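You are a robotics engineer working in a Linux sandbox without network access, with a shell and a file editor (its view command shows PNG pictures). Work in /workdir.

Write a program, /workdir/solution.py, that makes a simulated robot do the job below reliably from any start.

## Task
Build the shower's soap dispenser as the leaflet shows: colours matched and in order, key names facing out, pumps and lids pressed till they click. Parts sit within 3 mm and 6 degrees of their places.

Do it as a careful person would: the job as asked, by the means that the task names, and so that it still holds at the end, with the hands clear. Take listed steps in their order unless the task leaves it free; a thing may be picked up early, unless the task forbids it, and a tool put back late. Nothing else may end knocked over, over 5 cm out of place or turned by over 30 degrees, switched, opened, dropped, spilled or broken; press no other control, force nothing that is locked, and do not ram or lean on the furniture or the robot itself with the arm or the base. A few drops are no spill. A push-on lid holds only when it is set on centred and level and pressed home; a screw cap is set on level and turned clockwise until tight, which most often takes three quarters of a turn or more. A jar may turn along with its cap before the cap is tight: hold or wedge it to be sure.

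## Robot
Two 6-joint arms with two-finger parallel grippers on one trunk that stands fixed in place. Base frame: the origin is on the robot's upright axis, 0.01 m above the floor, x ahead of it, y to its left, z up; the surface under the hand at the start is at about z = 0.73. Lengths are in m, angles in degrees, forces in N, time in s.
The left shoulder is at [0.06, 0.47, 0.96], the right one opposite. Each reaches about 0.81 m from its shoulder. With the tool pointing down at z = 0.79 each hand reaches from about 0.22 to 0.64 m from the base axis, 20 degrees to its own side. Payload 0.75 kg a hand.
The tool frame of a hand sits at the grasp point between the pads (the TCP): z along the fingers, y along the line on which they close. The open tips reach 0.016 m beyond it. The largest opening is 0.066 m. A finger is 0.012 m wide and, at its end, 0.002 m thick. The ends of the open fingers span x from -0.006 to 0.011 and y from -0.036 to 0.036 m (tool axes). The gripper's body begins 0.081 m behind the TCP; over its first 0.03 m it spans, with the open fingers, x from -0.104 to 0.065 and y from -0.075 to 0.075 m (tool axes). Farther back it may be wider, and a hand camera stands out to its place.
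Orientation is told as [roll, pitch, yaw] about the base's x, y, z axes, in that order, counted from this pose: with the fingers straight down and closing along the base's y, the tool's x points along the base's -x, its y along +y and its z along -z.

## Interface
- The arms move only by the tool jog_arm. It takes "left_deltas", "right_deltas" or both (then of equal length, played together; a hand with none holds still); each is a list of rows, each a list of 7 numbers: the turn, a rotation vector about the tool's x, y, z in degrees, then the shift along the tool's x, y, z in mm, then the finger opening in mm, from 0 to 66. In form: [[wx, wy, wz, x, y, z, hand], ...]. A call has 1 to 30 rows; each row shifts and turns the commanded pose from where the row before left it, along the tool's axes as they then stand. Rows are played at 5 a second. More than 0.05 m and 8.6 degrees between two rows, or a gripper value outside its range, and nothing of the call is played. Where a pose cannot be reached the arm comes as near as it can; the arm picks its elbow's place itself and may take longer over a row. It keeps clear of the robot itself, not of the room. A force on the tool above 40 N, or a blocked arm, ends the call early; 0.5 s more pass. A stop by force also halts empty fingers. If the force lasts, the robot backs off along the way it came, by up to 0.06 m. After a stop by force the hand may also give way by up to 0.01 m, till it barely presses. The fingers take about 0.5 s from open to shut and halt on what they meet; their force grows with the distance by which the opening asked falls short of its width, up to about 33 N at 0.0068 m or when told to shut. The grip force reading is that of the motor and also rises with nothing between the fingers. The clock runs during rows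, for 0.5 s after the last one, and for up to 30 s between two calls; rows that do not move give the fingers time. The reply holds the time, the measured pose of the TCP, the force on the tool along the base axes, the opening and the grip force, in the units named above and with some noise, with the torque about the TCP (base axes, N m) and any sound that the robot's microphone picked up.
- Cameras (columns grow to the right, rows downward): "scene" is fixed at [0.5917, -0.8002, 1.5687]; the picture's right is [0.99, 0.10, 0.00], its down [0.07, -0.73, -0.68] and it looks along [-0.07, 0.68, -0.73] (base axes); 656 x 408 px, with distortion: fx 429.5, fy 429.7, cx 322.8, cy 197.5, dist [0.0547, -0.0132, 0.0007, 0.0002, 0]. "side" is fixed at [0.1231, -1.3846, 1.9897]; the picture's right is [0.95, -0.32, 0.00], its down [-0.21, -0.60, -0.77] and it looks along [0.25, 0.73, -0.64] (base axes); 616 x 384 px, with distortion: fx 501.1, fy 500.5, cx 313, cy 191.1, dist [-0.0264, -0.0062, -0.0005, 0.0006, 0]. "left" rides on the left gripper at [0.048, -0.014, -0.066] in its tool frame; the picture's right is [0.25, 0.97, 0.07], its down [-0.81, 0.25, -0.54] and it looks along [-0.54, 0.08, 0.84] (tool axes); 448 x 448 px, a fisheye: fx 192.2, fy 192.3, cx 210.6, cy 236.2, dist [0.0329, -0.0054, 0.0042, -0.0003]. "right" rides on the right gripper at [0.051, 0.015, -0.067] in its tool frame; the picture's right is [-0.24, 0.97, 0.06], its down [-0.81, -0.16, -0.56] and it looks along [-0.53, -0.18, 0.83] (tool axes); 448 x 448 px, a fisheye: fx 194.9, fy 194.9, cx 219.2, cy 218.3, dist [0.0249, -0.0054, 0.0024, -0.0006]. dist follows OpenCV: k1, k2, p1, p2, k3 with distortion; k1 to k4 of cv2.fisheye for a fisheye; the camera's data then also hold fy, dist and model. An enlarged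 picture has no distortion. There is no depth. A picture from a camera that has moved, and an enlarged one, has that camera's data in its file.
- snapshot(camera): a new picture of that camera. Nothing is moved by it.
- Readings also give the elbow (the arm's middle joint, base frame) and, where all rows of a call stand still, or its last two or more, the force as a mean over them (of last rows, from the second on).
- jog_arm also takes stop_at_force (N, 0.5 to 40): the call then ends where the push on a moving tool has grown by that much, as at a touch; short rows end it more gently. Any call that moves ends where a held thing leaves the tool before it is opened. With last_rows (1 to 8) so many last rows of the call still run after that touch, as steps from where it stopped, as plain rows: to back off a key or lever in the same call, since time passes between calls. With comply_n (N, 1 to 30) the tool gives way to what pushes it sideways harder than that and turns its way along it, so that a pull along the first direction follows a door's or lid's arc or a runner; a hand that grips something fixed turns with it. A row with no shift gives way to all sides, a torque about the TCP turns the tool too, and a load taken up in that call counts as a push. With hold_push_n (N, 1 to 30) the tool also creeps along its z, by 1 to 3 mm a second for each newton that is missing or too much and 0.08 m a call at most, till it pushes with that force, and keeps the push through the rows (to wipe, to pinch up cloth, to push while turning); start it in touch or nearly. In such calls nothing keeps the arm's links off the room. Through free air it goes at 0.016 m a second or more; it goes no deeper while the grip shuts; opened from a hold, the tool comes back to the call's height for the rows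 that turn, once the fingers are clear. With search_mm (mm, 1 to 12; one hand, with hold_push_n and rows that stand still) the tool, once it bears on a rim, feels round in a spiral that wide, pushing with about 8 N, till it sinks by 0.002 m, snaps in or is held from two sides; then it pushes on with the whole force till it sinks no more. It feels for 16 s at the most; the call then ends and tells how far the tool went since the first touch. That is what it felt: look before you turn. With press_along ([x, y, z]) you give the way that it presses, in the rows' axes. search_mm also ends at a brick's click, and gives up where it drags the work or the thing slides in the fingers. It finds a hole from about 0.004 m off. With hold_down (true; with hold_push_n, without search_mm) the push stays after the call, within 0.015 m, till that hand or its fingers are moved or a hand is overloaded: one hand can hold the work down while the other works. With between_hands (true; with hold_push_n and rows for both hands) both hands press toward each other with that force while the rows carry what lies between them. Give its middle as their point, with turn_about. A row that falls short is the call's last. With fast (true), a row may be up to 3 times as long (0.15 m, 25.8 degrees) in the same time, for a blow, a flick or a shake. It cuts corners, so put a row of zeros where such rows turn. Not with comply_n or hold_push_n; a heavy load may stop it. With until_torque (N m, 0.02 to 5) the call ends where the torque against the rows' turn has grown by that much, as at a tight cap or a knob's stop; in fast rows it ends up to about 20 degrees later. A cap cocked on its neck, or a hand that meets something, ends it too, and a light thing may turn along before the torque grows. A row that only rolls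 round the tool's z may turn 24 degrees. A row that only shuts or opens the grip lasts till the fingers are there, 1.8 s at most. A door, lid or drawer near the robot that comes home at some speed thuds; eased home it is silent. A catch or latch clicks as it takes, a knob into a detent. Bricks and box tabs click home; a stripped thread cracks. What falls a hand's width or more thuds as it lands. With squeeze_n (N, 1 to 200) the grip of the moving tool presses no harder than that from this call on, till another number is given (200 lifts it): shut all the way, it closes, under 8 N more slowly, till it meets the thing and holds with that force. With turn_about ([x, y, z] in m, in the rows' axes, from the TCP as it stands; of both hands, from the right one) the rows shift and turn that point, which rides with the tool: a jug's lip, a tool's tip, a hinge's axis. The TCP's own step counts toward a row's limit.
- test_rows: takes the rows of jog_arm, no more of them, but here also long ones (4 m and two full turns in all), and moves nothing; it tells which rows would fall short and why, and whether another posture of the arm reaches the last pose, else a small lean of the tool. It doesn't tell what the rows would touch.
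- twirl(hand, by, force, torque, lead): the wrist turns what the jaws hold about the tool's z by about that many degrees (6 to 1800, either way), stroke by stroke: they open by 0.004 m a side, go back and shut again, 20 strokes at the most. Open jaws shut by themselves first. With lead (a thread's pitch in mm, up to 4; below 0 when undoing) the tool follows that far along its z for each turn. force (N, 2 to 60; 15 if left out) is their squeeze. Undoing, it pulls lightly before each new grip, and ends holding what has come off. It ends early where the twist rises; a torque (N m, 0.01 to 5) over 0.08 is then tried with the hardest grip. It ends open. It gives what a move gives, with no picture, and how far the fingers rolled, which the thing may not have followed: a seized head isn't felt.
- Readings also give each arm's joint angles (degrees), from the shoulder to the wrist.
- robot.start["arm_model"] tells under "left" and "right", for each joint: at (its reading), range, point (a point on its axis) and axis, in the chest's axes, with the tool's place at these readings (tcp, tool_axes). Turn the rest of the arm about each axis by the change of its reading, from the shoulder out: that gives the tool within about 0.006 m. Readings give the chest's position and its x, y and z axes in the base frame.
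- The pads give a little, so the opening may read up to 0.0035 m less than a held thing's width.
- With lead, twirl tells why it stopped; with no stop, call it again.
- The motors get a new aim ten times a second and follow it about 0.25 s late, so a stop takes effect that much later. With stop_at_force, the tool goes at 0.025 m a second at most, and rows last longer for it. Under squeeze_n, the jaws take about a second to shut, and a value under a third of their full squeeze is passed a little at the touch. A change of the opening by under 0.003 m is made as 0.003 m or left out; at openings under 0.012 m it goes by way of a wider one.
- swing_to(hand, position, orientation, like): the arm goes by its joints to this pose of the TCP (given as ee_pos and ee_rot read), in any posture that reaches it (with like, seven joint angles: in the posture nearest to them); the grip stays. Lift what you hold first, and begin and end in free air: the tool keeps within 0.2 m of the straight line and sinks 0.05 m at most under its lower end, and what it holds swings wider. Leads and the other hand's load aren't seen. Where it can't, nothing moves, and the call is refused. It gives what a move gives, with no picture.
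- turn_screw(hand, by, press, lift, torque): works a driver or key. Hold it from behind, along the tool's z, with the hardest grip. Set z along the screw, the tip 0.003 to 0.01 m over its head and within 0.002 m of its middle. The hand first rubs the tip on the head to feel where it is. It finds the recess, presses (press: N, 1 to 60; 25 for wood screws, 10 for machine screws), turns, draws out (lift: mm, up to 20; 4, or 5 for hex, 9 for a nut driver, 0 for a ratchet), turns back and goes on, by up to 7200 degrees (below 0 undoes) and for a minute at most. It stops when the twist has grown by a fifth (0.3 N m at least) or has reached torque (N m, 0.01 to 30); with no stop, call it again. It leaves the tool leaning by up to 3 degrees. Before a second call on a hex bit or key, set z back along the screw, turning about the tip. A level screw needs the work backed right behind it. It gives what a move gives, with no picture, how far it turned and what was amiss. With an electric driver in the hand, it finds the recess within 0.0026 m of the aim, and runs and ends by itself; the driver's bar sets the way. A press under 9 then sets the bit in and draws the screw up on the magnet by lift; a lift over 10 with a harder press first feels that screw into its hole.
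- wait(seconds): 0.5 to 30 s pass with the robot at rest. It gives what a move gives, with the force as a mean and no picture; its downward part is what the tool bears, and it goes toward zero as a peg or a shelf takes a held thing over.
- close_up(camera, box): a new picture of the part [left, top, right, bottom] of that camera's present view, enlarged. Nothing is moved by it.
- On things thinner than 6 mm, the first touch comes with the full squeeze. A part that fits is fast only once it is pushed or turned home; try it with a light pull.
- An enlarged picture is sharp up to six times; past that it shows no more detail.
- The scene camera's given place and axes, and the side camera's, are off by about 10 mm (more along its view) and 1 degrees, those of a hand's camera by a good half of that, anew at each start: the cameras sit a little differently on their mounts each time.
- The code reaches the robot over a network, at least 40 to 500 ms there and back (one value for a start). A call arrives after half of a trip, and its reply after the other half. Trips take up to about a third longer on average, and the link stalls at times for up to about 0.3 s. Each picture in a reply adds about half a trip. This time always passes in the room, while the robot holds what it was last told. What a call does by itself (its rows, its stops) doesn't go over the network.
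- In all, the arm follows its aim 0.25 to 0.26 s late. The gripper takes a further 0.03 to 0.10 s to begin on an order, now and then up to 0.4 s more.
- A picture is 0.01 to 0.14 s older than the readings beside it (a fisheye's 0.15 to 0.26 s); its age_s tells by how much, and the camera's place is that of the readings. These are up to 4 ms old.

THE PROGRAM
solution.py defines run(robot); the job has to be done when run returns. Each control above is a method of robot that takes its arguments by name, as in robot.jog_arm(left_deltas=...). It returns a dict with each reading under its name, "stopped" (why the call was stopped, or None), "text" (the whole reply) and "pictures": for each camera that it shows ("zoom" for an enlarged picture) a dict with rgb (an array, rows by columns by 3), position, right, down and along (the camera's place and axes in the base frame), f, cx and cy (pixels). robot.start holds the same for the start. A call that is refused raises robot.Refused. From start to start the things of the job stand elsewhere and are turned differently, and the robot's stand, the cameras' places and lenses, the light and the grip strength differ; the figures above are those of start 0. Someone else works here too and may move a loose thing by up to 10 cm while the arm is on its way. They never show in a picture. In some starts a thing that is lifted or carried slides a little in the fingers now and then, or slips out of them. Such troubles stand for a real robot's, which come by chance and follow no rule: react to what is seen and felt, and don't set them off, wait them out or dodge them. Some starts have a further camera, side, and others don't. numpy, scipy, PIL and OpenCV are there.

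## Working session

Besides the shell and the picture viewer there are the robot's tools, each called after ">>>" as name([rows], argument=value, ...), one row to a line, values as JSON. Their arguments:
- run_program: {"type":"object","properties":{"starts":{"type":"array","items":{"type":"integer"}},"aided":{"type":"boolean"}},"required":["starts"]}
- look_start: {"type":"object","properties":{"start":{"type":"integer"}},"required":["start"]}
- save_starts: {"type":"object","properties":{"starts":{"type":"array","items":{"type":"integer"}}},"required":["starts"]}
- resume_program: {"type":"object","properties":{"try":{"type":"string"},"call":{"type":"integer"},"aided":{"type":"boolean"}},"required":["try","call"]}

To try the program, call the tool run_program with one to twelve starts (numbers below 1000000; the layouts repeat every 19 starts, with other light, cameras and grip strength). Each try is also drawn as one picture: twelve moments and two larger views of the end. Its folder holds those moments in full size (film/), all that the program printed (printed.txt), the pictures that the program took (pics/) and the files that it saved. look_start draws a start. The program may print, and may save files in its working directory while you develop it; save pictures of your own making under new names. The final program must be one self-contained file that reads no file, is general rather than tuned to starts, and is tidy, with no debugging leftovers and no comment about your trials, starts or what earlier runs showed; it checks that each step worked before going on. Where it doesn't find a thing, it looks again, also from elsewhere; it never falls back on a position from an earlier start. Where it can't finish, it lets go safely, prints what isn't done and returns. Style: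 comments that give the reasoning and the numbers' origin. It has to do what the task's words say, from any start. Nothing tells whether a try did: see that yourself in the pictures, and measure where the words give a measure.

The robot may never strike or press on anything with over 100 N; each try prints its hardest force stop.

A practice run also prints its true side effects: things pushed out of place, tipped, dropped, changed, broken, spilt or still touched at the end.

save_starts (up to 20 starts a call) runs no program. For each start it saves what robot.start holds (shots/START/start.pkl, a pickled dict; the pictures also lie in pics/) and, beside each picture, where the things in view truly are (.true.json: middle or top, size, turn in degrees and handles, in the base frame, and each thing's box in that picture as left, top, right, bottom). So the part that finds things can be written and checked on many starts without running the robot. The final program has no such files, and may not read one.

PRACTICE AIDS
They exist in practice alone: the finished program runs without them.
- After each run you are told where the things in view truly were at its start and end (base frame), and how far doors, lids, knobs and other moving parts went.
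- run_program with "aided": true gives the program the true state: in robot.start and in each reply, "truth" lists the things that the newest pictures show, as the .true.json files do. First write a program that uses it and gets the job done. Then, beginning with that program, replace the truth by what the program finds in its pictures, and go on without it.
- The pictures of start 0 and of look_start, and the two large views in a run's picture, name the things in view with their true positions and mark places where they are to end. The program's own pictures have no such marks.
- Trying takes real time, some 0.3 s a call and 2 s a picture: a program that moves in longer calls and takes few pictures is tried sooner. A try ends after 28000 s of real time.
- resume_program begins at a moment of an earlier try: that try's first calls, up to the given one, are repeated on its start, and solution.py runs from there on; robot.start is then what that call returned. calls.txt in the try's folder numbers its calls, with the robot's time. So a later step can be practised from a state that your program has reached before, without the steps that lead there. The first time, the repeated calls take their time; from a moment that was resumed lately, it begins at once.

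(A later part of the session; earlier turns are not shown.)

```bash
cd /workdir && cat src/c_view.py src/d_parts.py
```

```text
class Unknown:
    """A pose that is to be found: what was believed beforehand, how far off that may be, and its best value."""

    def __init__(self, pose, degrees, millimetres, size=0):
        self.prior, self.pose, self.offset = pose, pose, np.zeros(7)
        self.allow(degrees, millimetres, size)

    def allow(self, degrees, millimetres, size=0):
        self.spread = np.r_[np.ones(3) * degrees * DEG, np.ones(3) * millimetres * MM, size]

    def move(self, step):
        self.offset = self.offset + step
        self.pose = self.prior @ frame(turn(self.offset[:3]) * (1 + self.offset[6]), self.offset[3:6])


def product(chain):
    """The pose at the end of a chain of poses and Unknowns."""
    return functools.reduce(np.matmul, [getattr(link, "pose", link) for link in chain], np.eye(4))


class Thing:
    """A shape at a place: in the room, or in the tool frame of the arm that holds it."""

    def __init__(self, shape, pose, degrees=0, millimetres=0):
        self.shape, self.holder = shape, None
        self.believe(pose, degrees, millimetres)

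    def believe(self, pose, degrees=0, millimetres=0, size=0, about=None):
        """Take this as its pose; the spreads hold in the frame `about`, by default upright at its middle."""
        about = shift(carry(pose, self.shape.bounds.mean(0))) if about is None else about
        self.place, self.rest = Unknown(about, degrees, millimetres, size), inverse(about) @ pose

    @property
    def chain(self):
        return (self.holder.chain if self.holder else []) + [self.place, self.rest]

    @property
    def pose(self):
        return product(self.chain)

    @property
    def middle(self):
        return carry(self.pose, self.shape.bounds.mean(0))

    @property
    def radius(self):
        return norm(np.ptp(self.shape.bounds, axis=0)) / 2

    def corners(self, margin=0.0):
        return carry(self.pose, np.array(list(itertools.product(*(self.shape.bounds + [[-margin], [margin]]).T))))

    def hull(self, margin):
        """Points that lie a margin round it."""
        return carry(self.pose, (self.shape.rim[::2, None] + margin * np.r_[np.eye(3), -np.eye(3)]).reshape(-1, 3))


# ---------------------------------------------------------------- pictures

class View:
    """One picture with its lens; chain leads from the room to the camera, and balls stand for the robot."""

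    def __init__(self, picture, camera=None, chain=None, balls=np.zeros((0, 4))):
        self.rgb = np.ascontiguousarray(picture["rgb"])
        self.size = np.array(self.rgb.shape[1::-1])
        self.focal = np.array([picture["f"], picture.get("fy", picture["f"])], float)
        self.centre = np.array([picture["cx"], picture["cy"]], float)
        self.fisheye = picture.get("model") == "fisheye"
        self.dist = np.r_[picture.get("dist", []), np.zeros(5)][:5]
        axes = np.column_stack([picture[name] for name in ("right", "down", "along")])
        self.chain = chain or [frame(turn(turn_vector(axes)), picture["position"])]
        self.camera, self.balls = camera, balls

    @property
    def pose(self):
        return product(self.chain)

    @property
    def eye(self):
        return self.pose[:3, 3]

    def project(self, points):
        """Pixels of points that are given in the camera's frame."""
        xy, z = points[..., :2], points[..., 2:]
        if self.fisheye:
            radius = norm(xy)[..., None] + 1e-12
            angle = np.arctan2(radius, z)
            xy = xy / radius * angle * np.polyval(np.r_[self.dist[3::-1], 1], angle.clip(0, 1.5) ** 2)
        else:
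            k1, k2, p1, p2, k3 = self.dist
            xy = xy / z.clip(1e-6)
            r2 = (xy ** 2).sum(-1, keepdims=True).clip(0, 2)
            xy = xy * (np.polyval([k3, k2, k1, 1], r2) + 2 * xy.clip(-2, 2) @ [[p2], [p1]]) + r2 * [p2, p1]
        return xy * self.focal + self.centre

    def pixels(self, points):
        return self.project(carry(inverse(self.pose), points))

    def inside(self, pixels, border=2):
        inside = ((pixels >= border) & (pixels <= self.size - 1 - border)).all(-1)
        # A fisheye's image circle ends 1.14 focal lengths from its centre.
        return inside & (norm((pixels - self.centre) / self.focal) < 1.1) if self.fisheye else inside

    def box_round(self, points):
        """The box whose enlargement just holds the points, at seven times at most; None if none is in view."""
        points = carry(inverse(self.pose), points[self.inside(self.pixels(points))])
        if not len(points):
            return None
        flat = points[:, :2] / points[:, 2:]
        low, high, whole = flat.min(0), flat.max(0), self.size / self.focal
        half = whole / 2 * max(*(high - low) / whole, 1 / 7)
        # The enlargement is the undistorted rectangle round the box's corners.
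        corners = self.project(np.c_[(low + high) / 2 + half * [[-1, -1], [1, -1], [-1, 1], [1, 1]], np.ones(4)])
        low, high = np.sort(corners, axis=0)[1:3]
        low = low.clip(0, self.size - 24)
        return np.r_[low, high.clip(low + 24, self.size)].round().astype(int).tolist()

    def shows(self, points, things=()):
        """Which points are in the picture and hidden neither by the robot nor by one of the things."""
        eye, shown = self.eye, self.inside(self.pixels(points))
        shown[shown] = ~behind_balls(eye, points[shown], self.balls)
        for thing in things:
            near = shown & behind_balls(eye, 2 * points - eye, np.r_[thing.middle, thing.radius][None])
            if near.any():
                local = inverse(thing.pose)
                shown[near] = ~thing.shape.hides(carry(local, eye), carry(local, points[near]), 0.7 * MM)
        return shown

    @functools.lru_cache(maxsize=30)
    def edge_maps(self, level):
        """How clearly an edge runs near each pixel of the picture halved `level` times, for eight directions."""
        image, stride = self.rgb.astype(np.float32), 2 ** min(level, 2)
        for _ in range(level - 2):
            image = cv2.pyrDown(image)
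        gx, gy = (cv2.Scharr(cv2.GaussianBlur(image, (0, 0), 0.7), -1, *axis) / 32 for axis in ((1, 0), (0, 1)))
        normals = spin(EZ, np.arange(8) * np.pi / 8)[:, :2, 0].tolist()
        maps = np.dstack([edge_score(gx * nx + gy * ny, gx * ny - gy * nx) for nx, ny in normals])
        maps = cv2.GaussianBlur(cv2.dilate(maps, np.ones((stride | 1,) * 2)), (0, 0), 0.2 + 0.35 * stride)
        return np.pad(np.uint8(255 * maps[stride:-stride:stride, stride:-stride:stride]), ((1, 1), (1, 1), (0, 0)))

    @functools.lru_cache(maxsize=8)
    def smooth(self):
        return cv2.GaussianBlur(self.rgb.astype(np.float32), (0, 0), 0.7)


def edge_score(across, along):
    """0..1 for an edge with these colour gradients; half at 4 grey levels a pixel, which is above the grain."""
    strength = np.sqrt(np.maximum((norm(across) ** 2 - 4 * norm(along) ** 2) / 3 - 1, 0))
    return strength / (strength + 4)


class Sighting:
    """A thing in a view: ties the poses in both chains to the edges that the picture shows."""

    def __init__(self, view, thing, others=()):
        self.view, self.shape, self.chain = view, thing.shape, thing.chain
        self.others = [other for other in others if other is not thing]
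        self.outline()

    def in_camera(self):
        return inverse(self.view.pose) @ product(self.chain)

    def outline(self):
        """Choose the model's edge points that should show, with their pixels and normals."""
        pose = self.in_camera()
        eye = inverse(pose)[:3, 3]
        points, tangents, facing = self.shape.edges(eye)
        points, tangents = points[facing], tangents[facing]
        pixels = self.view.project(carry(pose, points))
        step = self.view.project(carry(pose, points + tangents * MM)) - pixels
        per_mm = self.view.focal[0] * MM / norm(points - eye)
        shown = (norm(step) > 0.25 * per_mm) & self.view.shows(carry(product(self.chain), points), self.others)
        self.points, self.pixels, self.share = points[shown], pixels[shown], shown.sum() / max(len(shown), 1)
        self.normals = unit(step[shown]) @ [[0, 1], [-1, 0]]
        # An edge is found to 0.4 pixels, and the models are true to 0.2 mm.
        self.noise, self.detail = np.hypot(0.4, 0.2 * per_mm[shown]), (per_mm[shown] / 2).clip(0, 1)

    def flow(self):
        """How each point's pixel moves with the room's x, y and z."""
        points = carry(product(self.chain), self.points)[:, None] + 1e-5 * np.eye(4, 3)
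        pixels = self.view.pixels(points.reshape(-1, 3)).reshape(-1, 4, 2)
        return (pixels[:, :3] - pixels[:, 3:]) / 1e-5

    def sweep(self, offsets, step):
        """How many of the points would lie on an edge, with the thing shifted by each offset (step apart)."""
        if not len(self.points):
            return np.zeros(len(offsets))
        flow = self.flow()
        level = int(np.clip(np.log2(norm(flow).max(1).mean() * step) + 0.3, 0, 4))
        maps = self.view.edge_maps(level)
        pixels = np.round((self.pixels[:, None] + offsets @ flow) / 2 ** level).astype(int)
        directions = np.round(np.arctan2(*self.normals.T[::-1]) * 8 / np.pi).astype(int) % 8
        return maps[pixels[..., 1].clip(0, maps.shape[0] - 1), pixels[..., 0].clip(0, maps.shape[1] - 1),
                    directions[:, None]].sum(0) / 255

    def search(self, reach):
        """Collect the picture's edges along each point's normal."""
        self.outline()
        self.offsets, self.scores = np.zeros((2, len(self.points), 1))
        if len(self.points):
            steps = np.arange(-int(reach) - 2, int(reach) + 3)
            track = self.pixels[:, None] + steps[:, None] * self.normals[:, None]
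            sideways = self.normals[:, None] @ [[0, 1], [-1, 0]]
            left, middle, right = (cv2.remap(self.view.smooth(), np.float32(track + side * sideways), None,
                                             cv2.INTER_CUBIC, borderMode=cv2.BORDER_REPLICATE) for side in (-1, 0, 1))
            levels = (left + middle + right) / 3
            across = (levels[:, 2:] - levels[:, :-2]) / 2
            score, height = edge_score(across, cv2.blur(right - left, (3, 1))[:, 1:-1] / 2), norm(across)
            before, peak, after = height[:, :-2], height[:, 1:-1], height[:, 2:]
            self.scores = score[:, 1:-1] * (peak > before) * (peak >= after)
            self.offsets = steps[2:-2] + ((after - before) / (2 * (2 * peak - before - after).clip(1e-6))).clip(-1, 1)

    def misfit(self, slack):
        """Each point's distance in pixels from its likeliest edge, and that match's weight."""
        moved = self.view.project(carry(self.in_camera(), self.points)) - self.pixels
        errors = (moved * self.normals).sum(1)[:, None] - self.offsets
        weights = self.scores * np.exp(-0.5 * (errors / np.maximum(slack, 2 * self.noise)[:, None]) ** 2)
        best = np.arange(len(errors)), weights.argmax(1)
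        return errors[best], weights[best]

    def slopes(self, free):
        """How each point's error changes with each free pose: with its turn, shift and size, per spread."""
        points, pull = carry(product(self.chain), self.points), (self.flow() * self.normals[:, None]).sum(2)
        slopes = {}
        for sign, chain in ((1, self.chain), (-1, self.view.chain)):
            for i, link in enumerate(chain):
                if isinstance(link, Unknown) and link in free:
                    pose = product(chain[:i]) @ link.prior @ shift(link.offset[3:6])
                    lever, local = carry(inverse(pose), points), sign * pull @ pose[:3, :3]
                    slope = np.c_[np.cross(lever, local), local, (lever * local).sum(1)] * link.spread
                    slopes[link] = slopes.get(link, 0) + slope
        return slopes


def fit(sightings, free, slacks=(5, 2.5, 0)):
    """Move the free poses till the models' edges lie on the pictures'; slacks are the pixels of play in each round."""
    slots = {unknown: np.arange(7 * i, 7 * i + 7) for i, unknown in enumerate(dict.fromkeys(free))}
    for slack in slacks if slots else ():
        for sighting in sightings:
            sighting.search(2.5 * slack + 4)
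        for _ in range(4):
            matrix = np.eye(7 * len(slots))
            vector = np.concatenate([unknown.offset / (unknown.spread + 1e-12) for unknown in slots])
            for sighting in sightings:
                slopes = len(sighting.points) and sighting.slopes(slots)
                if slopes:
                    errors, weights = sighting.misfit(slack)
                    # Neighbouring points err alike, so six of them count as one.
                    weights = weights / sighting.noise ** 2 / 6
                    slot, slope = np.concatenate([slots[u] for u in slopes]), np.hstack(list(slopes.values()))
                    matrix[np.ix_(slot, slot)] += slope.T * weights @ slope
                    vector[slot] += slope.T @ (weights * errors)
            step = -np.linalg.solve(matrix, vector)
            for unknown, slot in slots.items():
                unknown.move(step[slot] * unknown.spread)


def quality(sightings):
    """Share of the expected edge points that lie on an edge. Coarse views count less; few points prove little."""
    return sum((s.misfit(0)[1] > 0.2) @ s.detail for s in sightings) / (sum(s.detail.sum() for s in sightings) + 10)


def sweep(views, shape, poses, offsets, step, others=()):
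    """For each of the poses, its best shifted copy with a score; the best first."""
    found = []
    for pose in poses:
        sightings = [Sighting(view, Thing(shape, pose), others) for view in views]
        scores = sum(s.sweep(offsets, step) for s in sightings) / (sum(len(s.points) for s in sightings) + 20)
        found.append((scores.max(), shift(offsets[scores.argmax()]) @ pose))
    return sorted(found, key=lambda entry: -entry[0])


# ---------------------------------------------------------------- the dispenser's parts
# Sizes in mm, measured in enlarged pictures. All parts share one scale, which is found at the start.
# Each part's frame is under its middle as it sits in the dispenser: x to the right, y to the back, z up.
DECK, PITCH = 49.6, 76.26


def base_shape():
    shape = Shape(5).box((-138, -59.1, 0), (138, 43, 5.7), 1.9).box((-128.8, 28.5, 5.7), (128.8, 34.2, 69), 1.9)
    shape.box((-128.8, -51.9, 35.2), (128.8, 28.5, DECK)).box((-128.8, -33, 5.7), (128.8, 28.5, 37))
    shape.line((-128.8, 28.5, DECK), (-128.8, -51.9, DECK), (128.8, -51.9, DECK), (128.8, 28.5, DECK))
    shape.line((-128.8, -51.9, 35.2), (128.8, -51.9, 35.2))
    for x in (-PITCH, 0, PITCH):
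        slot = [(x - 19.2, -46.4, DECK), (x + 19.2, -46.4, DECK), (x + 19.2, -30.7, DECK), (x - 19.2, -30.7, DECK)]
        shape.rings((12.5, DECK), x=x).line(*slot, slot[0])
    for x in (-120.1, 120.1):
        shape.cone((6.5, DECK), (6.5, 182.2), x=x).cone((3.75, 182.2), (3.75, 198.3), x=x)
        shape.cone((3.75, 198.3), (2.3, 201.3), x=x).rings((6.5, 182.2), (2.3, 201.3), x=x)
    return shape


def leaflet_shape():
    """The card, upright and facing -y; the solid takes in the flap that props it."""
    shape = Shape(12).box((-207, 0.5, 0), (207, 250, 298))
    return shape.line((-207, 0, 0), (207, 0, 0), (207, 0, 298), (-207, 0, 298), (-207, 0, 0))


def turned(spacing, *sections):
    """A turned part from its sections, each a run of (radius, z) corners."""
    shape = Shape(spacing)
    for section in sections:
        for low, high in zip(section, section[1:]):
            shape.cone(low, high)
    return shape


def part_shapes():
    pump = turned(2.5, [(11.1, 0), (12.4, 1.3), (12.4, 17)], [(19.05, 17), (19.05, 37.1), (18.2, 38)],
                  [(13.3, 38), (13.3, 49.5)])
    pump.rings((11.1, 0), (12.4, 1.3), (12.4, 17), (19.05, 17), (19.05, 22.7), (19.05, 26.6), (19.05, 37.1),
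               (18.2, 38), (13.3, 38), (13.3, 49.5), (8.9, 49.5))
    valve = turned(2, [(7.3, 0), (7.3, 9.3)], [(11.4, 9.3), (11.4, 11.2)], [(6.4, 11.2), (6.4, 22), (4.7, 24.5)])
    valve.rings((7.2, 0), (11.4, 9.3), (11.4, 11.2), (6.4, 11.2), (4.7, 24.5))
    key = Shape(2.5).box((-23.8, -9.55, 9.8), (23.8, 9.55, 37.8), 2.85).box((-19.15, -7.3, 0), (19.15, 7.3, 11), 0)
    tank = turned(4, [(24.8, 0), (24.8, 90.6)])
    tank.rings((22.4, 90.6), *[(24.8, z) for z in (0, 11.4, 32.1, 51.2, 70.3, 90.6)])
    strainer = turned(3, [(17.1, 0), (20.4, 21)], [(24.3, 21), (24.3, 23.85)], [(6.1, 23.85), (6.1, 35.3), (5.1, 36.7)])
    strainer.rings((17.1, 0), (24.3, 21), (24.3, 23.85), (19.4, 23.85), (6.1, 35.3), (5.1, 36.7))
    lid = turned(3, [(27.9, 0), (27.9, 27.7), (26.8, 28.8)]).rings((27.9, 0), (27.9, 27.7), (26.8, 28.8))
    bar = Shape(5).box((-108, -9.7, 0), (108, 9.7, 13.4), 0.7)
    for x in (-120.1, 120.1):
        bar.cone((12.9, 0), (12.9, 13.4), x=x).rings((12.9, 0), (12.9, 13.4), (4.5, 0), (4.5, 13.4), x=x)
    return dict(pump=pump, valve=valve, key=key, tank=tank, strainer=strainer, lid=lid, bar=bar)


SOAPS = ("green", "orange", "purple")


@dataclasses.dataclass(eq=False)
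class Kind:
    name: str
    colours: tuple
    on: str             # what carries it
    seat: tuple         # y and z of its place on the base
    entry: float        # how far above its place it meets the narrow part of its seat
    clear: float        # how far above its place it is free of its seat
    holds: list         # where to grip: height, width, axis of closing, and how far short of the fingertips
    tumbles: tuple      # the turns about its x, in degrees, in which it can lie on a table; the usual one first
    repeats: int = 10   # the turn about its z, in degrees, that leaves it the same
    clicks: bool = False

    @property
    def round(self):
        return self.repeats < 180


# In the order of the leaflet's steps.
KINDS = (
    Kind("pump", ("grey",), "base", (0, 33.1), 17, 17, [(29, 38.1, EY, 8), (24.75, 49.5, EZ, 13)], (90, 0, 180),
         clicks=True),
    Kind("valve", ("blue",), "pump", (0, 73.3), 9.3, 9.3, [(19, 12.8, EY, 4)], (0, 66, 118)),
    Kind("key", SOAPS, "base", (-38.55, 40), 9.6, 9.6, [(26, 18.9, EY, 11), (26, 47.6, EX, 11)], (0, 90, 180, 270), 360),
    Kind("tank", SOAPS, "pump", (0, 71.4), 11.5, 26, [(68, 49.6, EY, 14)], (0, 90)),
    Kind("strainer", ("grey",), "tank", (0, 140.7), 10, 21, [(31.7, 12.2, EY, 4)], (0, 71, 146)),
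    Kind("lid", SOAPS, "tank", (0, 151), 12, 25, [(17, 55.8, EY, 12)], (0, 90, 180), clicks=True),
    Kind("bar", ("grey",), "base", (0, 182.2), 19, 19, [(9, 19.4, EY, 4)], (0, 90), 180))


class Part(Thing):
    def __init__(self, kind, colour, shape, pose):
        super().__init__(shape, pose)
        self.kind, self.colour, self.seated, self.views = kind, colour, False, []

    @property
    def turnable(self):
        """Whether a turn about the upright would show."""
        return not self.kind.round or abs(self.pose[2, 2]) < 0.98

    def __str__(self):
        return f"{self.colour} {self.kind.name}"


def resting_poses(kind, shape, tumbles, step):
    """The part lying with its middle over a table's origin, in these tumbles and turned in steps of degrees."""
    poses = []
    for tumble in tumbles:
        pose = spin(EX, tumble * DEG) @ shift(-shape.bounds.mean(0))
        outermost = shape.points if kind.round else np.array(list(itertools.product(*shape.bounds.T)))
        yaws = np.arange(0, 360 if tumble % 180 else 1 if kind.round else 180, step)    # till its outline repeats
        poses.extend(spin(EZ, yaws * DEG) @ rise(-carry(pose, outermost)[:, 2].min()) @ pose)
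    return np.array(poses)
```

```bash
cd /workdir && cat src/e_kin.py src/f_arm.py
```

```text
# ---------------------------------------------------------------- the arms' geometry
# Waist, shoulder, elbow, forearm roll, wrist, tool roll: each joint's axis and the link that follows
# it along z, from robot.start["arm_model"]. Shoulder and elbow read CRANK off these straight links.
AXES = (EZ, EY, EY, EZ, EY, EZ)
LINKS = (0, 0.30586, 0.3, 0, 0, 0.19975)
CRANK = np.array([0, 11.23, -11.23, 0, 0, 0]) * DEG


def link_poses(joints):
    """The pose of each link's far end, seen from the shoulder; the last one is the tool's."""
    poses = [np.eye(4)]
    for axis, length, angles in zip(AXES, LINKS, np.moveaxis(joints, -1, 0)):
        poses.append(poses[-1] @ spin(axis, angles) @ frame(place=EZ * length))
    return poses[1:]


def joints_for(tools):
    """Joint angles for tool poses, with the elbow up; out of reach the elbow comes out straight."""
    _, upper, fore, _, _, hand = LINKS
    x, y, z = np.moveaxis(carry(tools, -hand * EZ), -1, 0)
    elbow = np.arccos(np.clip((x * x + y * y + z * z - upper ** 2 - fore ** 2) / (2 * upper * fore), -1, 1))
    waist = np.arctan2(y, x)
    shoulder = np.arctan2(np.hypot(x, y), z) - np.arctan2(fore * np.sin(elbow), upper + fore * np.cos(elbow))
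    rest = spin(EY, -shoulder - elbow) @ spin(EZ, -waist) @ tools
    return np.stack([waist, shoulder, elbow, np.arctan2(rest[..., 1, 2], rest[..., 0, 2]),
                     np.arccos(rest[..., 2, 2].clip(-1, 1)), np.arctan2(rest[..., 2, 1], -rest[..., 2, 0])], axis=-1)


def jacobian(joints, point=np.zeros(3)):
    """How the tool turns (rows 0 to 2) and a point of it moves (rows 3 to 5) with each joint."""
    poses = link_poses(joints)
    axes = [pose[:3, :3] @ axis for pose, axis in zip(poses, AXES)]
    pivots = [np.zeros(3)] + [pose[:3, 3] for pose in poses[:-1]]
    return np.hstack([axes, np.cross(axes, carry(poses[-1], point) - pivots)]).T


def joint_margin(joints):
    """Degrees left to the joints' ends, where a straight elbow or wrist (they steer badly) counts as an end."""
    low, high = np.array([[-110, -60, 20, -170, 12, -170], [110, 78, 150, 170, 121, 170]])
    return np.minimum(joints / DEG - low, high - joints / DEG).min(-1)


def finger_balls():
    """A finger: a triangle that tapers to its tip; y counts from the gripping face (mm, from outlines)."""
    stations = np.array([(-81, -20, 20, 8, 28), (-50, -25, 26, 8, 27), (-20, -16, 18, 4, 19), (0, -9, 13, 0, 9),
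                         (16, -3, 8, 0, 3)])
    balls = []
    for z in (-72, -58, -45, -32, -21, -12, -5, 1, 6, 9.5, 12.5, 14.5):
        left, right, inner, outer = (np.interp(z, stations[:, 0], column) for column in stations.T[1:])
        half = (outer - inner) / 2
        balls.append(fill((left, inner, z - half), (right, outer, z + half)))
    return np.vstack(balls) * MM


FINGER = finger_balls()
# Rail, motor, the block on top of the hand with its bracket, and the wrist, in the tool frame (mm).
HAND = np.vstack([fill((-40, -76, -108), (33, 76, -80)), fill((-40, -26, -150), (28, 26, -104)),
                  fill((-114, -23, -139), (-64, 23, -94), 14), fill((-70, -16, -137), (-36, 16, -108)),
                  fill((-28, -28, -228), (28, 28, -135))]) * MM
LIMB = fill((-32, -32, -330), (32, 32, 0)) * MM
TIP = np.array([2.5, 0, 16]) * MM       # the middle between the fingertips
WIDEST = 66 * MM


# ---------------------------------------------------------------- moving an arm

FINGERS_DOWN = np.diag([-1.0, 1, -1])
STIFFNESS = np.array([43, 265, 227, 78, 37, 10.4])      # N m per radian that a joint is held off its aim


def play(joints):
    """How far each joint's aim lies from the joint against sag, and how much farther against friction.

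    Both were measured by moving the joints to and fro; they grow with the weight (N m) that they bear.
    """
    elbow = 3.75 * np.sin(joints[1] + joints[2])
    shoulder = elbow + 5.9 * np.sin(joints[1])
    sag = np.array([0, -0.2 - 0.145 * shoulder, -0.2 * elbow, 0, 0.13, 0])
    friction = np.array([0.22, 0.25 + 0.07 * shoulder, 0.5, 0.17, 0.16, 0.2])
    return sag * DEG, friction * DEG


class Arm:
    """One arm with its camera. Joints and poses are the true ones: the readings with their errors taken out."""

    def __init__(self, robot, side):
        self.robot, self.side = robot, side
        self.mirror = np.array([-1, 1, 1, -1, 1, -1] if side == "left" else [1] * 6)
        self.shoulder = shift(np.add(robot.start["arm_model"][side]["point"][1], robot.start["chest position"]).round(3))
        self.read(robot.start)
        # The readings' errors stay the same through a start: the arm's stand, the joints' zeros and the
        # camera's mount. What these leave unexplained at one place is the drift.
        self.stand = Unknown(self.shoulder, 1, 4)
        self.zeros = [Unknown(np.eye(4), axis * 3, 0) for axis in AXES]
        told = inverse(self.shoulder @ link_poses(self.reading)[-1]) @ View(robot.start["pictures"][side]).pose
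        self.mount = Unknown(told, 0.5, 4)
        self.forget_drift()
        self.aim, self.aim_known = self.reading, False      # the joints that were last commanded
        self.leaning = np.zeros(6)                          # the way that each joint last moved
        self.trim = np.zeros(6)                             # what play() was last seen to miss
        self.opening, self.held = WIDEST, None

    def forget_drift(self):
        self.drift = Unknown(np.eye(4), 0.15, 0.7)

    def read(self, reply):
        """Take in a reply. Joints read to 0.1 degrees only, so the finer tool position refines them."""
        def value(name):
            return np.array(reply[f"{self.side}_{name}"], float)
        joints = np.delete(value("joint angles"), 2) * self.mirror * DEG + CRANK
        tool = self.shoulder @ link_poses(joints)[-1]
        axes = Rotation.from_euler("xyz", value("ee_rot") * DEG).as_matrix() @ FINGERS_DOWN
        error = np.r_[turn_vector(axes @ tool[:3, :3].T), value("ee_pos") - tool[:3, 3], np.zeros(6)]
        noise = np.array([0.04 * DEG] * 3 + [0.1 * MM] * 3 + [0.04 * DEG] * 6)
        slopes = np.vstack([jacobian(joints), np.eye(6)])
        self.reading = joints + np.linalg.lstsq(slopes / noise[:, None], error / noise, rcond=None)[0]
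        self.width, self.force, self.text = float(value("grip_width")), value("wrist_force"), reply["text"]

    @property
    def offsets(self):
        return np.array([zero.offset[:3] @ axis for zero, axis in zip(self.zeros, AXES)])

    @property
    def joints(self):
        return self.reading + self.offsets

    @property
    def chain(self):
        links = zip(map(spin, AXES, self.reading), self.zeros, rise(LINKS))
        return [self.stand, *itertools.chain(*links), self.drift]

    @property
    def tool(self):
        return self.tool_at(self.joints)

    def tool_at(self, joints):
        return self.stand.pose @ link_poses(joints)[-1] @ self.drift.pose

    def solve(self, tools):
        return joints_for(inverse(self.stand.pose) @ tools @ inverse(self.drift.pose))

    def balls(self, joints, opening, load=None, camera=True):
        """The arm as balls in the room; load is a shape with its pose in the tool frame."""
        finger = FINGER + [0, opening / 2, 0, 0]
        hand = [finger, finger * [1, -1, 1, 1], HAND]
        if camera:      # a 16 mm cube behind the lens, on a stalk from the rail
            body = np.r_[carry(self.mount.pose, -9 * MM * EZ), 16 * MM]
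            hand.append(np.linspace(body, [30 * MM, body[1], -90 * MM, 10 * MM], 3))
        if load:
            hand.append(carry_balls(load[1], fill(*load[0].bounds)))
        poses = self.stand.pose @ link_poses(joints)
        parts = zip(poses[[5, 2, 1]], (np.vstack(hand), LIMB, LIMB))
        return np.concatenate([carry_balls(pose, balls) for pose, balls in parts], axis=-2)

    @property
    def load(self):
        return self.held and (self.held.shape, product(self.held.chain[-2:]))

    def command(self, aims, **options):
        """Play one row for each of these aims."""
        poses = link_poses(np.array([self.aim, *aims]))[-1]
        steps = difference(poses[:-1], poses[1:]) / np.repeat([DEG, MM], 3)
        rows = np.c_[steps, np.full(len(steps), self.opening / MM)].round(4).tolist()
        for first in range(0, len(rows), 30):
            reply = self.robot.jog_arm(**{f"{self.side}_deltas": rows[first:first + 30]}, **options)
            self.read(reply)
            self.aim = aims[:first + 30][-1]
            if reply["stopped"] or "out of reach" in self.text:
                self.aim, self.aim_known = self.reading + play(self.reading)[0], False
                raise Trouble(f"the {self.side} arm was stopped: {reply['stopped'] or 'out of reach'}")

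    def fix_aim(self):
        """Rows count from the commanded pose, which no reading tells; a swing on the spot sets it."""
        aim = self.reading + play(self.reading)[0]
        tool = self.shoulder @ link_poses(aim)[-1]
        angles = Rotation.from_matrix(tool[:3, :3] @ FINGERS_DOWN).as_euler("xyz") / DEG
        like = np.insert((aim - CRANK) * self.mirror / DEG, 2, 0)
        self.read(self.robot.swing_to(hand=self.side, position=tool[:3, 3].tolist(), orientation=angles.tolist(),
                                      like=like.tolist()))
        self.aim, self.aim_known, self.leaning, self.trim = aim, True, np.zeros(6), np.zeros(6)

    def aim_for(self, joints):
        sag, friction = play(joints)
        return joints - self.offsets + sag + self.leaning * friction + self.trim

    def follow(self, path, free=True):
        """Move through these joints, a row each, with each joint led by its friction.

        In free air, what the arm then misses its goal by is made up for in the next move.
        """
        aims, last = [], self.joints
        for joints in path:
            moving = abs(joints - last) > 0.02 * DEG
            self.leaning = np.where(moving, np.sign(joints - last), self.leaning)
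            if not aims:
                aims.append(self.aim_for(last))
            aims.append(self.aim_for(joints))
            last = np.where(moving, joints, last)
        self.command(aims + aims[-1:])      # the still row lets the fisheye's late picture catch up
        if free:
            self.trim = (self.trim + path[-1] - self.joints).clip(-DEG, DEG)

    def line(self, tool, step=8 * MM, free=True):
        """Move the tool straight to a pose nearby, by step a row."""
        start = self.tool
        way = difference(start, tool)
        count = int(max(norm(way[3:]) / step, norm(way[:3]) / (3 * DEG))) + 1
        shares = np.arange(1, count + 1) / count
        path = self.solve(np.array([start @ frame(turn(way[:3] * share), way[3:] * share) for share in shares]))
        if joint_margin(path).min() < -5 or abs(np.diff([self.joints, *path], axis=0)).max() > 20 * DEG:
            raise Trouble(f"the {self.side} arm cannot go straight on from here")
        self.follow(path, free)

    def settle(self, tool, within, point=np.zeros(3), tries=5):
        """Correct until a point of the tool is where this pose puts it.

        The robot follows a commanded turn only to about 0.3 degrees, so that much of it is left alone.
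        """
        for _ in range(tries):
            now = self.tool
            miss, twist = carry(tool, point) - carry(now, point), turn_vector(tool @ inverse(now))
            if norm(miss) < within and norm(twist) < 0.8 * DEG:
                return True
            twist *= max(0.0, 1 - 0.3 * DEG / (norm(twist) + 1e-9))
            self.follow([self.solve(frame(turn(twist), carry(tool, point)) @ shift(-carry(now, point)) @ now)])
        return False

    def grip(self, opening, **options):
        self.opening = float(np.clip(opening, 0, WIDEST))
        self.command([self.aim] * 2, **options)
```

```bash
cd /workdir && cat src/g_room.py src/h_calib.py
```

```text
# ---------------------------------------------------------------- what is where

class Room:
    """The robot's knowledge of its surroundings, with the means to look at them and to move among them."""

    def __init__(self, robot):
        self.robot, self.random = robot, np.random.default_rng(0)
        self.arms = {side: Arm(robot, side) for side in ("left", "right")}
        self.fixed = {name: Unknown(View(picture).pose, 1, 12)
                      for name, picture in robot.start["pictures"].items() if name not in self.arms}
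        self.base, self.leaflet, self.parts = None, None, []
        self.table, self.scale, self.shapes, self.casts = 0.74, 1.0, {}, {}
        self.platform = Thing(Shape().box((-300, -650, 790), (185, 650, 836)), np.eye(4))
        # Till the table is surveyed, the arms keep above the dispenser's posts and short of the leaflet.
        self.fence = Thing(Shape().box((200, -900, 700), (900, 900, 960)).box((740, -900, 700), (900, 900, 1050)),
                           np.eye(4))

    @property
    def things(self):
        return [thing for thing in (self.base, self.leaflet, self.platform, *self.parts) if thing]

    def lacking(self, colour):
        """The kinds of this colour that have not been found, once for each piece."""
        kinds = [kind for kind in KINDS if colour in kind.colours]
        kinds = [kind for kind in kinds for _ in range(1 if kind.name == "bar" else 3 // len(kind.colours))]
        for part in self.parts:
            if part.colour == colour:
                kinds.remove(part.kind)
        return kinds

    def other(self, arm):
        return next(other for other in self.arms.values() if other is not arm)

    # -------- looking

    def lens(self, camera, picture=None):
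        """The camera's view as it stands now; without a new picture it only serves to tell what would show."""
        balls = np.vstack([arm.balls(arm.joints, arm.width, camera=side != camera) for side, arm in self.arms.items()])
        if camera in self.arms:
            chain = self.arms[camera].chain + [self.arms[camera].mount]
        else:
            chain = [self.fixed[camera], Unknown(np.eye(4), 0.03, 0.1)]
        return View(picture or self.robot.start["pictures"][camera], camera, chain, balls + [0, 0, 0, 1.5 * MM])

    def take(self, camera, points=None):
        """A new picture, enlarged round those of the points that lie in it."""
        box = points is not None and self.lens(camera).box_round(points)
        if box:
            return self.lens(camera, self.robot.close_up(camera=camera, box=box)["pictures"]["zoom"])
        return self.lens(camera, self.robot.snapshot(camera=camera)["pictures"][camera])

    def sightings(self, views, things):
        sightings = [Sighting(view, thing, self.things) for view in views for thing in things]
        return [sighting for sighting in sightings if len(sighting.points) > 5]

    # -------- moving

    def clearance(self, balls, ignore=(), most=0.04, table=True):
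        """The gap between each set of balls and the table or the nearest thing, up to `most`."""
        centres, radii = balls[..., :3].reshape(-1, 3), balls[..., 3].ravel()
        gaps = np.minimum(centres[:, 2] - table * self.table - radii, most)
        for thing in self.things + [self.fence]:
            if not thing.holder and thing not in ignore:
                corners = thing.corners(most)
                near = np.flatnonzero(centres[:, 2] - radii < corners[:, 2].max())
                for axis in (1, 0):
                    outside = abs(centres[near, axis] - corners[:, axis].mean()) - np.ptp(corners[:, axis]) / 2
                    near = near[outside < radii[near]]
                distances = thing.shape.distance(carry(inverse(thing.pose), centres[near]))
                gaps[near] = np.minimum(gaps[near], distances - radii[near])
        return gaps.reshape(balls.shape[:-1]).min(-1, initial=most)

    def gaps(self, arm, joints):
        """The clearance of an arm as it is now, with what it holds, in each of these postures."""
        balls = arm.balls(joints, max(arm.width, arm.opening), arm.load)
        other = self.other(arm)
        mine, theirs = balls[:, ::3], other.balls(other.joints, WIDEST)[::3]
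        apart = KDTree(theirs[:, :3]).query(mine[..., :3], distance_upper_bound=0.15)[0].min(1)
        from_own_stand = norm((arm.tool_at(joints) - arm.shoulder)[:, :2, 3])
        return np.min([self.clearance(balls), apart - 0.1, from_own_stand - 0.15], axis=0)

    def leg(self, arm, start, end, needed):
        """Rows from one posture straight to another, shorter where the room is tight; None if it is blocked."""
        sweeps = norm(np.diff(arm.balls(np.linspace(start, end, 5), arm.width, arm.load)[..., :3], axis=0))
        length = sweeps.max(1).sum()
        for spacing in (40 * MM, 8 * MM):
            postures = np.linspace(start, end, int(length / spacing) + 3)
            gaps = self.gaps(arm, postures)
            if (gaps < needed(postures)).any():
                return None
        # The joints lag unequally, which bends the way by up to half a row's length.
        change = abs(end - start)
        rows = np.maximum(length / gaps.clip(6 * MM, 35 * MM), change.sum() / (7 * DEG)) / (len(postures) - 1)
        rows = np.r_[0, np.cumsum(np.maximum(rows[1:], rows[:-1]))]
        shares = np.interp(np.linspace(0, rows[-1], int(rows[-1]) + 2)[1:], rows, np.linspace(0, 1, len(rows)))
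        return start + shares[:, None] * (end - start)

    def route(self, arm, goal, room):
        """Rows to a posture that keep `room` from all things, but for the way out of and into tight ends."""
        ends = np.array([arm.joints, goal])
        end_gaps, end_places = self.gaps(arm, ends), arm.tool_at(ends)[:, :3, 3]

        def needed(postures):
            away = cdist(arm.tool_at(postures)[:, :3, 3], end_places)
            return np.minimum(room, (end_gaps - 1.5 * MM + away * room / 0.15).min(1))

        # Stopovers: postures between the ends, drawn up and back and jumbled, and straight above the ends.
        between = ends[0] + self.random.uniform(-0.3, 1.3, (160, 1)).clip(0, 1) * (ends[1] - ends[0])
        jumble = self.random.normal([0, -22, 5, 0, 0, 0], [12, 15, 20, 20, 20, 20], (160, 6)) * DEG
        above = arm.solve(rise([[0.02], [0.04], [0.08], [0.12], [0.18]]) @ arm.tool_at(ends)).reshape(-1, 6)
        stops = np.vstack([above, between + jumble * self.random.uniform(0.1, 1.5, (160, 1))])
        stops = np.vstack([ends, stops[(joint_margin(stops) > 0) & (self.gaps(arm, stops) > needed(stops))]])
        levers = stops * [0.5, 0.5, 0.4, 0.15, 0.2, 0.1]       # about how far each joint swings the hand
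        lengths, legs = cdist(levers, levers) + 0.02, {}
        while len(legs) < 400:
            before = dijkstra(lengths, indices=1, return_predecessors=True)[1]
            if before[0] < 0:
                break
            here, rows = 0, []
            while here != 1:
                pair = here, before[here]
                if pair not in legs:
                    legs[pair] = self.leg(arm, *stops[list(pair)], needed)
                if legs[pair] is None:
                    lengths[pair] = lengths[pair[::-1]] = np.inf
                    break
                here = pair[1]
                rows.extend(legs[pair])
            else:
                return rows
        return None

    def travel(self, arm, goal):
        """Go round all known things to a posture."""
        if not arm.aim_known:
            arm.fix_aim()
        for room in (25 * MM, 15 * MM, 8 * MM):
            rows = self.route(arm, goal, room)
            if rows:
                arm.trim = np.zeros(6)
                arm.forget_drift()
                return arm.follow(rows)
        raise Trouble(f"no free way for the {arm.side} arm")

    def park(self, arm):
        """Draw the arm back out of the other's way, to where its camera overlooks the table."""
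        inward = -np.sign(arm.shoulder[1, 3])
        goal = np.array([25 * inward, -30, 100, 0, 60, 0]) * DEG
        if abs(arm.joints - goal).max() > 8 * DEG:
            self.travel(arm, goal)

    def viewpoints(self, arm, target, nearest, farthest):
        """Free postures in which the arm's camera sees the target past the fingers."""
        count = 4000
        slant = spin(EZ, self.random.uniform(0, 2 * np.pi, count)) @ spin(EY, self.random.uniform(115, 180, count) * DEG)
        roll = spin(EZ, self.random.uniform(0, 2 * np.pi, count))
        back = rise(-self.random.uniform(nearest, farthest, count))
        # The fingers hide the picture's lower half, so the target goes 25 degrees above its centre.
        postures = arm.solve(shift(target) @ slant @ roll @ back @ spin(EX, -25 * DEG) @ inverse(arm.mount.pose))
        postures = postures[(joint_margin(postures) > 8) & (abs(postures[:, [3, 5]]).max(1) < 110 * DEG)][:300]
        return postures[self.gaps(arm, postures) > 0.03] if len(postures) else postures


# ---------------------------------------------------------------- calibration on the dispenser's base

def lock_on(room, view, degrees):
    """Turn a view whose direction is off by up to so many degrees until the base fits it; returns how well."""
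    base, step = room.base, 4 * MM
    ray = base.middle - view.eye
    across = unit(np.cross(ray, view.pose[:3, 1]))
    offsets = lattice(norm(ray) * degrees * DEG + 15 * MM, step, across, np.cross(unit(ray), across))
    poses = [shift(base.middle + depth * unit(ray)) @ spin(unit(ray), roll * DEG) @ shift(-base.middle) @ base.pose
             for roll in np.arange(-degrees, degrees + 1, 2) for depth in np.array([-2, 0, 2]) * degrees * MM]
    seen = sweep([view], base.shape, poses, offsets, step)[0][1]
    loose = Unknown(inverse(view.pose) @ base.pose @ inverse(seen) @ view.pose, degrees, 4 * degrees)
    view.chain = view.chain + [loose]
    sightings = room.sightings([view], [base])
    fit(sightings, [loose], (6, 4, 2.5, 0))
    view.chain[-1] = Unknown(np.eye(4), 0.02, 0.1)
    view.chain[-1].move(np.r_[difference(np.eye(4), loose.pose), 0])
    return quality(sightings)


def find_base(room):
    """Look for the base with each camera in turn. It faces the robot, give or take 40 degrees."""
    shape = base_shape()
    spots = lattice(0.5, 0.1) + [0.5, 0, room.table]
    for camera in [*room.fixed, *room.arms]:
        view = room.take(camera)
        shown = spots[(abs(spots[:, 0] - 0.5) < 0.25) & view.shows(spots + DECK * MM * EZ)]
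        poses = (shift(shown)[:, None] @ spin(EZ, np.arange(-130, -49, 5) * DEG)).reshape(-1, 4, 4)
        for _, pose in sweep([view], shape, poses, lattice(0.072, 6 * MM), 6 * MM)[:3]:
            base = Thing(shape, pose)
            close = room.take(camera, base.hull(0.07))
            poses = pose @ spin(EZ, np.arange(-6, 7, 1.5) * DEG)
            base.believe(sweep([close], shape, poses, lattice(0.09, 3 * MM), 3 * MM)[0][1], 4, 20, 0.03)
            sighting = Sighting(close, base)
            fit([sighting], [base.place], (6, 4, 2.5, 0))
            print("base", camera, round(quality([sighting]), 2), round(sighting.share, 2), base.pose[:3, 3].round(3))  #DEV
            if quality([sighting]) > 0.6 and sighting.share > 0.6:
                upright = shift(base.pose[:3, 3]) @ spin(EZ, np.arctan2(base.pose[1, 0], base.pose[0, 0]))
                base.believe(upright, (0, 0, 5), 30, 0.03, about=upright)
                return base
    return None


def calibrate(room):
    """Find the errors of both arms and all cameras, and the base's pose and scale, from views of the base."""
    base, sightings, wide = room.base, [], []
    # No loose part stands higher than a tank, and the leaflet stands behind the base.
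    unseen = Shape().box((-900, -260, 0), (900, 500, 110)).box((-900, 200, 0), (900, 500, 300))
    room.fence = Thing(unseen.box((-160, -40, 0), (160, 40, 225)), base.pose)

    def add(camera, degrees):
        view = room.take(camera, base.hull(0.006 * degrees))
        match = lock_on(room, view, degrees)
        if match < 0.65: print("lock", camera, round(match, 2), (view.chain[-1].offset[:6] / np.repeat([DEG, MM], 3)).round(1))  #DEV
        if match < 0.55:
            return False
        sightings.extend(room.sightings([view], [base]))
        fit(sightings, unknowns(sightings), (3, 0))
        return True

    room.fixed = {camera: pose for camera, pose in room.fixed.items() if add(camera, 4)}
    for side, arm in room.arms.items():
        postures, visited, good = room.viewpoints(arm, carry(base.pose, 0.06 * EZ), 0.26, 0.5), [], 0
        while good < 7:
            if len(visited) > 12 or not len(postures):
                raise Trouble(f"the {side} hand's camera does not make out the base")
            # Begin with the most ordinary posture, then go on to the one least like those so far.
            novelty = cdist(postures, visited).min(1) if good else -cdist(postures, postures).mean(1)
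            visited.append(postures[novelty.argmax()])
            postures = np.delete(postures, novelty.argmax(), axis=0)
            room.travel(arm, visited[-1])
            good += add(side, 8 if good < 3 else 4)
            wide.append(room.take(side))
        room.park(arm)
    room.scale = 1 + base.place.offset[6]
    base.place.allow(0, 0)
    room.base = Thing(base.shape.scaled(room.scale), base.pose / [room.scale, room.scale, room.scale, 1])
    room.shapes = {name: shape.scaled(room.scale) for name, shape in part_shapes().items()}
    room.table = room.base.pose[2, 3]
    return sightings, wide


def adjust(room, sightings):
    """Refine the calibration with the parts, which lie level with the base all over the table; then fix it."""
    for part in room.parts:
        part.believe(rise(room.table - part.hull(0.0)[:, 2].min()) @ part.pose, (0, 0, 3 * part.turnable), (5, 5, 0.1))
        sightings = sightings + room.sightings(part.views, [part])
    fit(sightings, unknowns(sightings), (12, 6, 3, 0))
    print("adjust", round(quality(sightings), 2), np.round(sorted(quality([s]) for s in sightings if s.detail.sum() > 30)[:6], 2), [a.stand.offset.round(3) for a in room.arms.values()])  #DEV
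    for unknown in unknowns(sightings):
        unknown.allow(0, 0)


def unknowns(sightings):
    """The poses that are still free to move in these sightings."""
    links = [link for sighting in sightings for link in sighting.chain + sighting.view.chain]
    return [link for link in links if isinstance(link, Unknown) and link.spread.any()]
```

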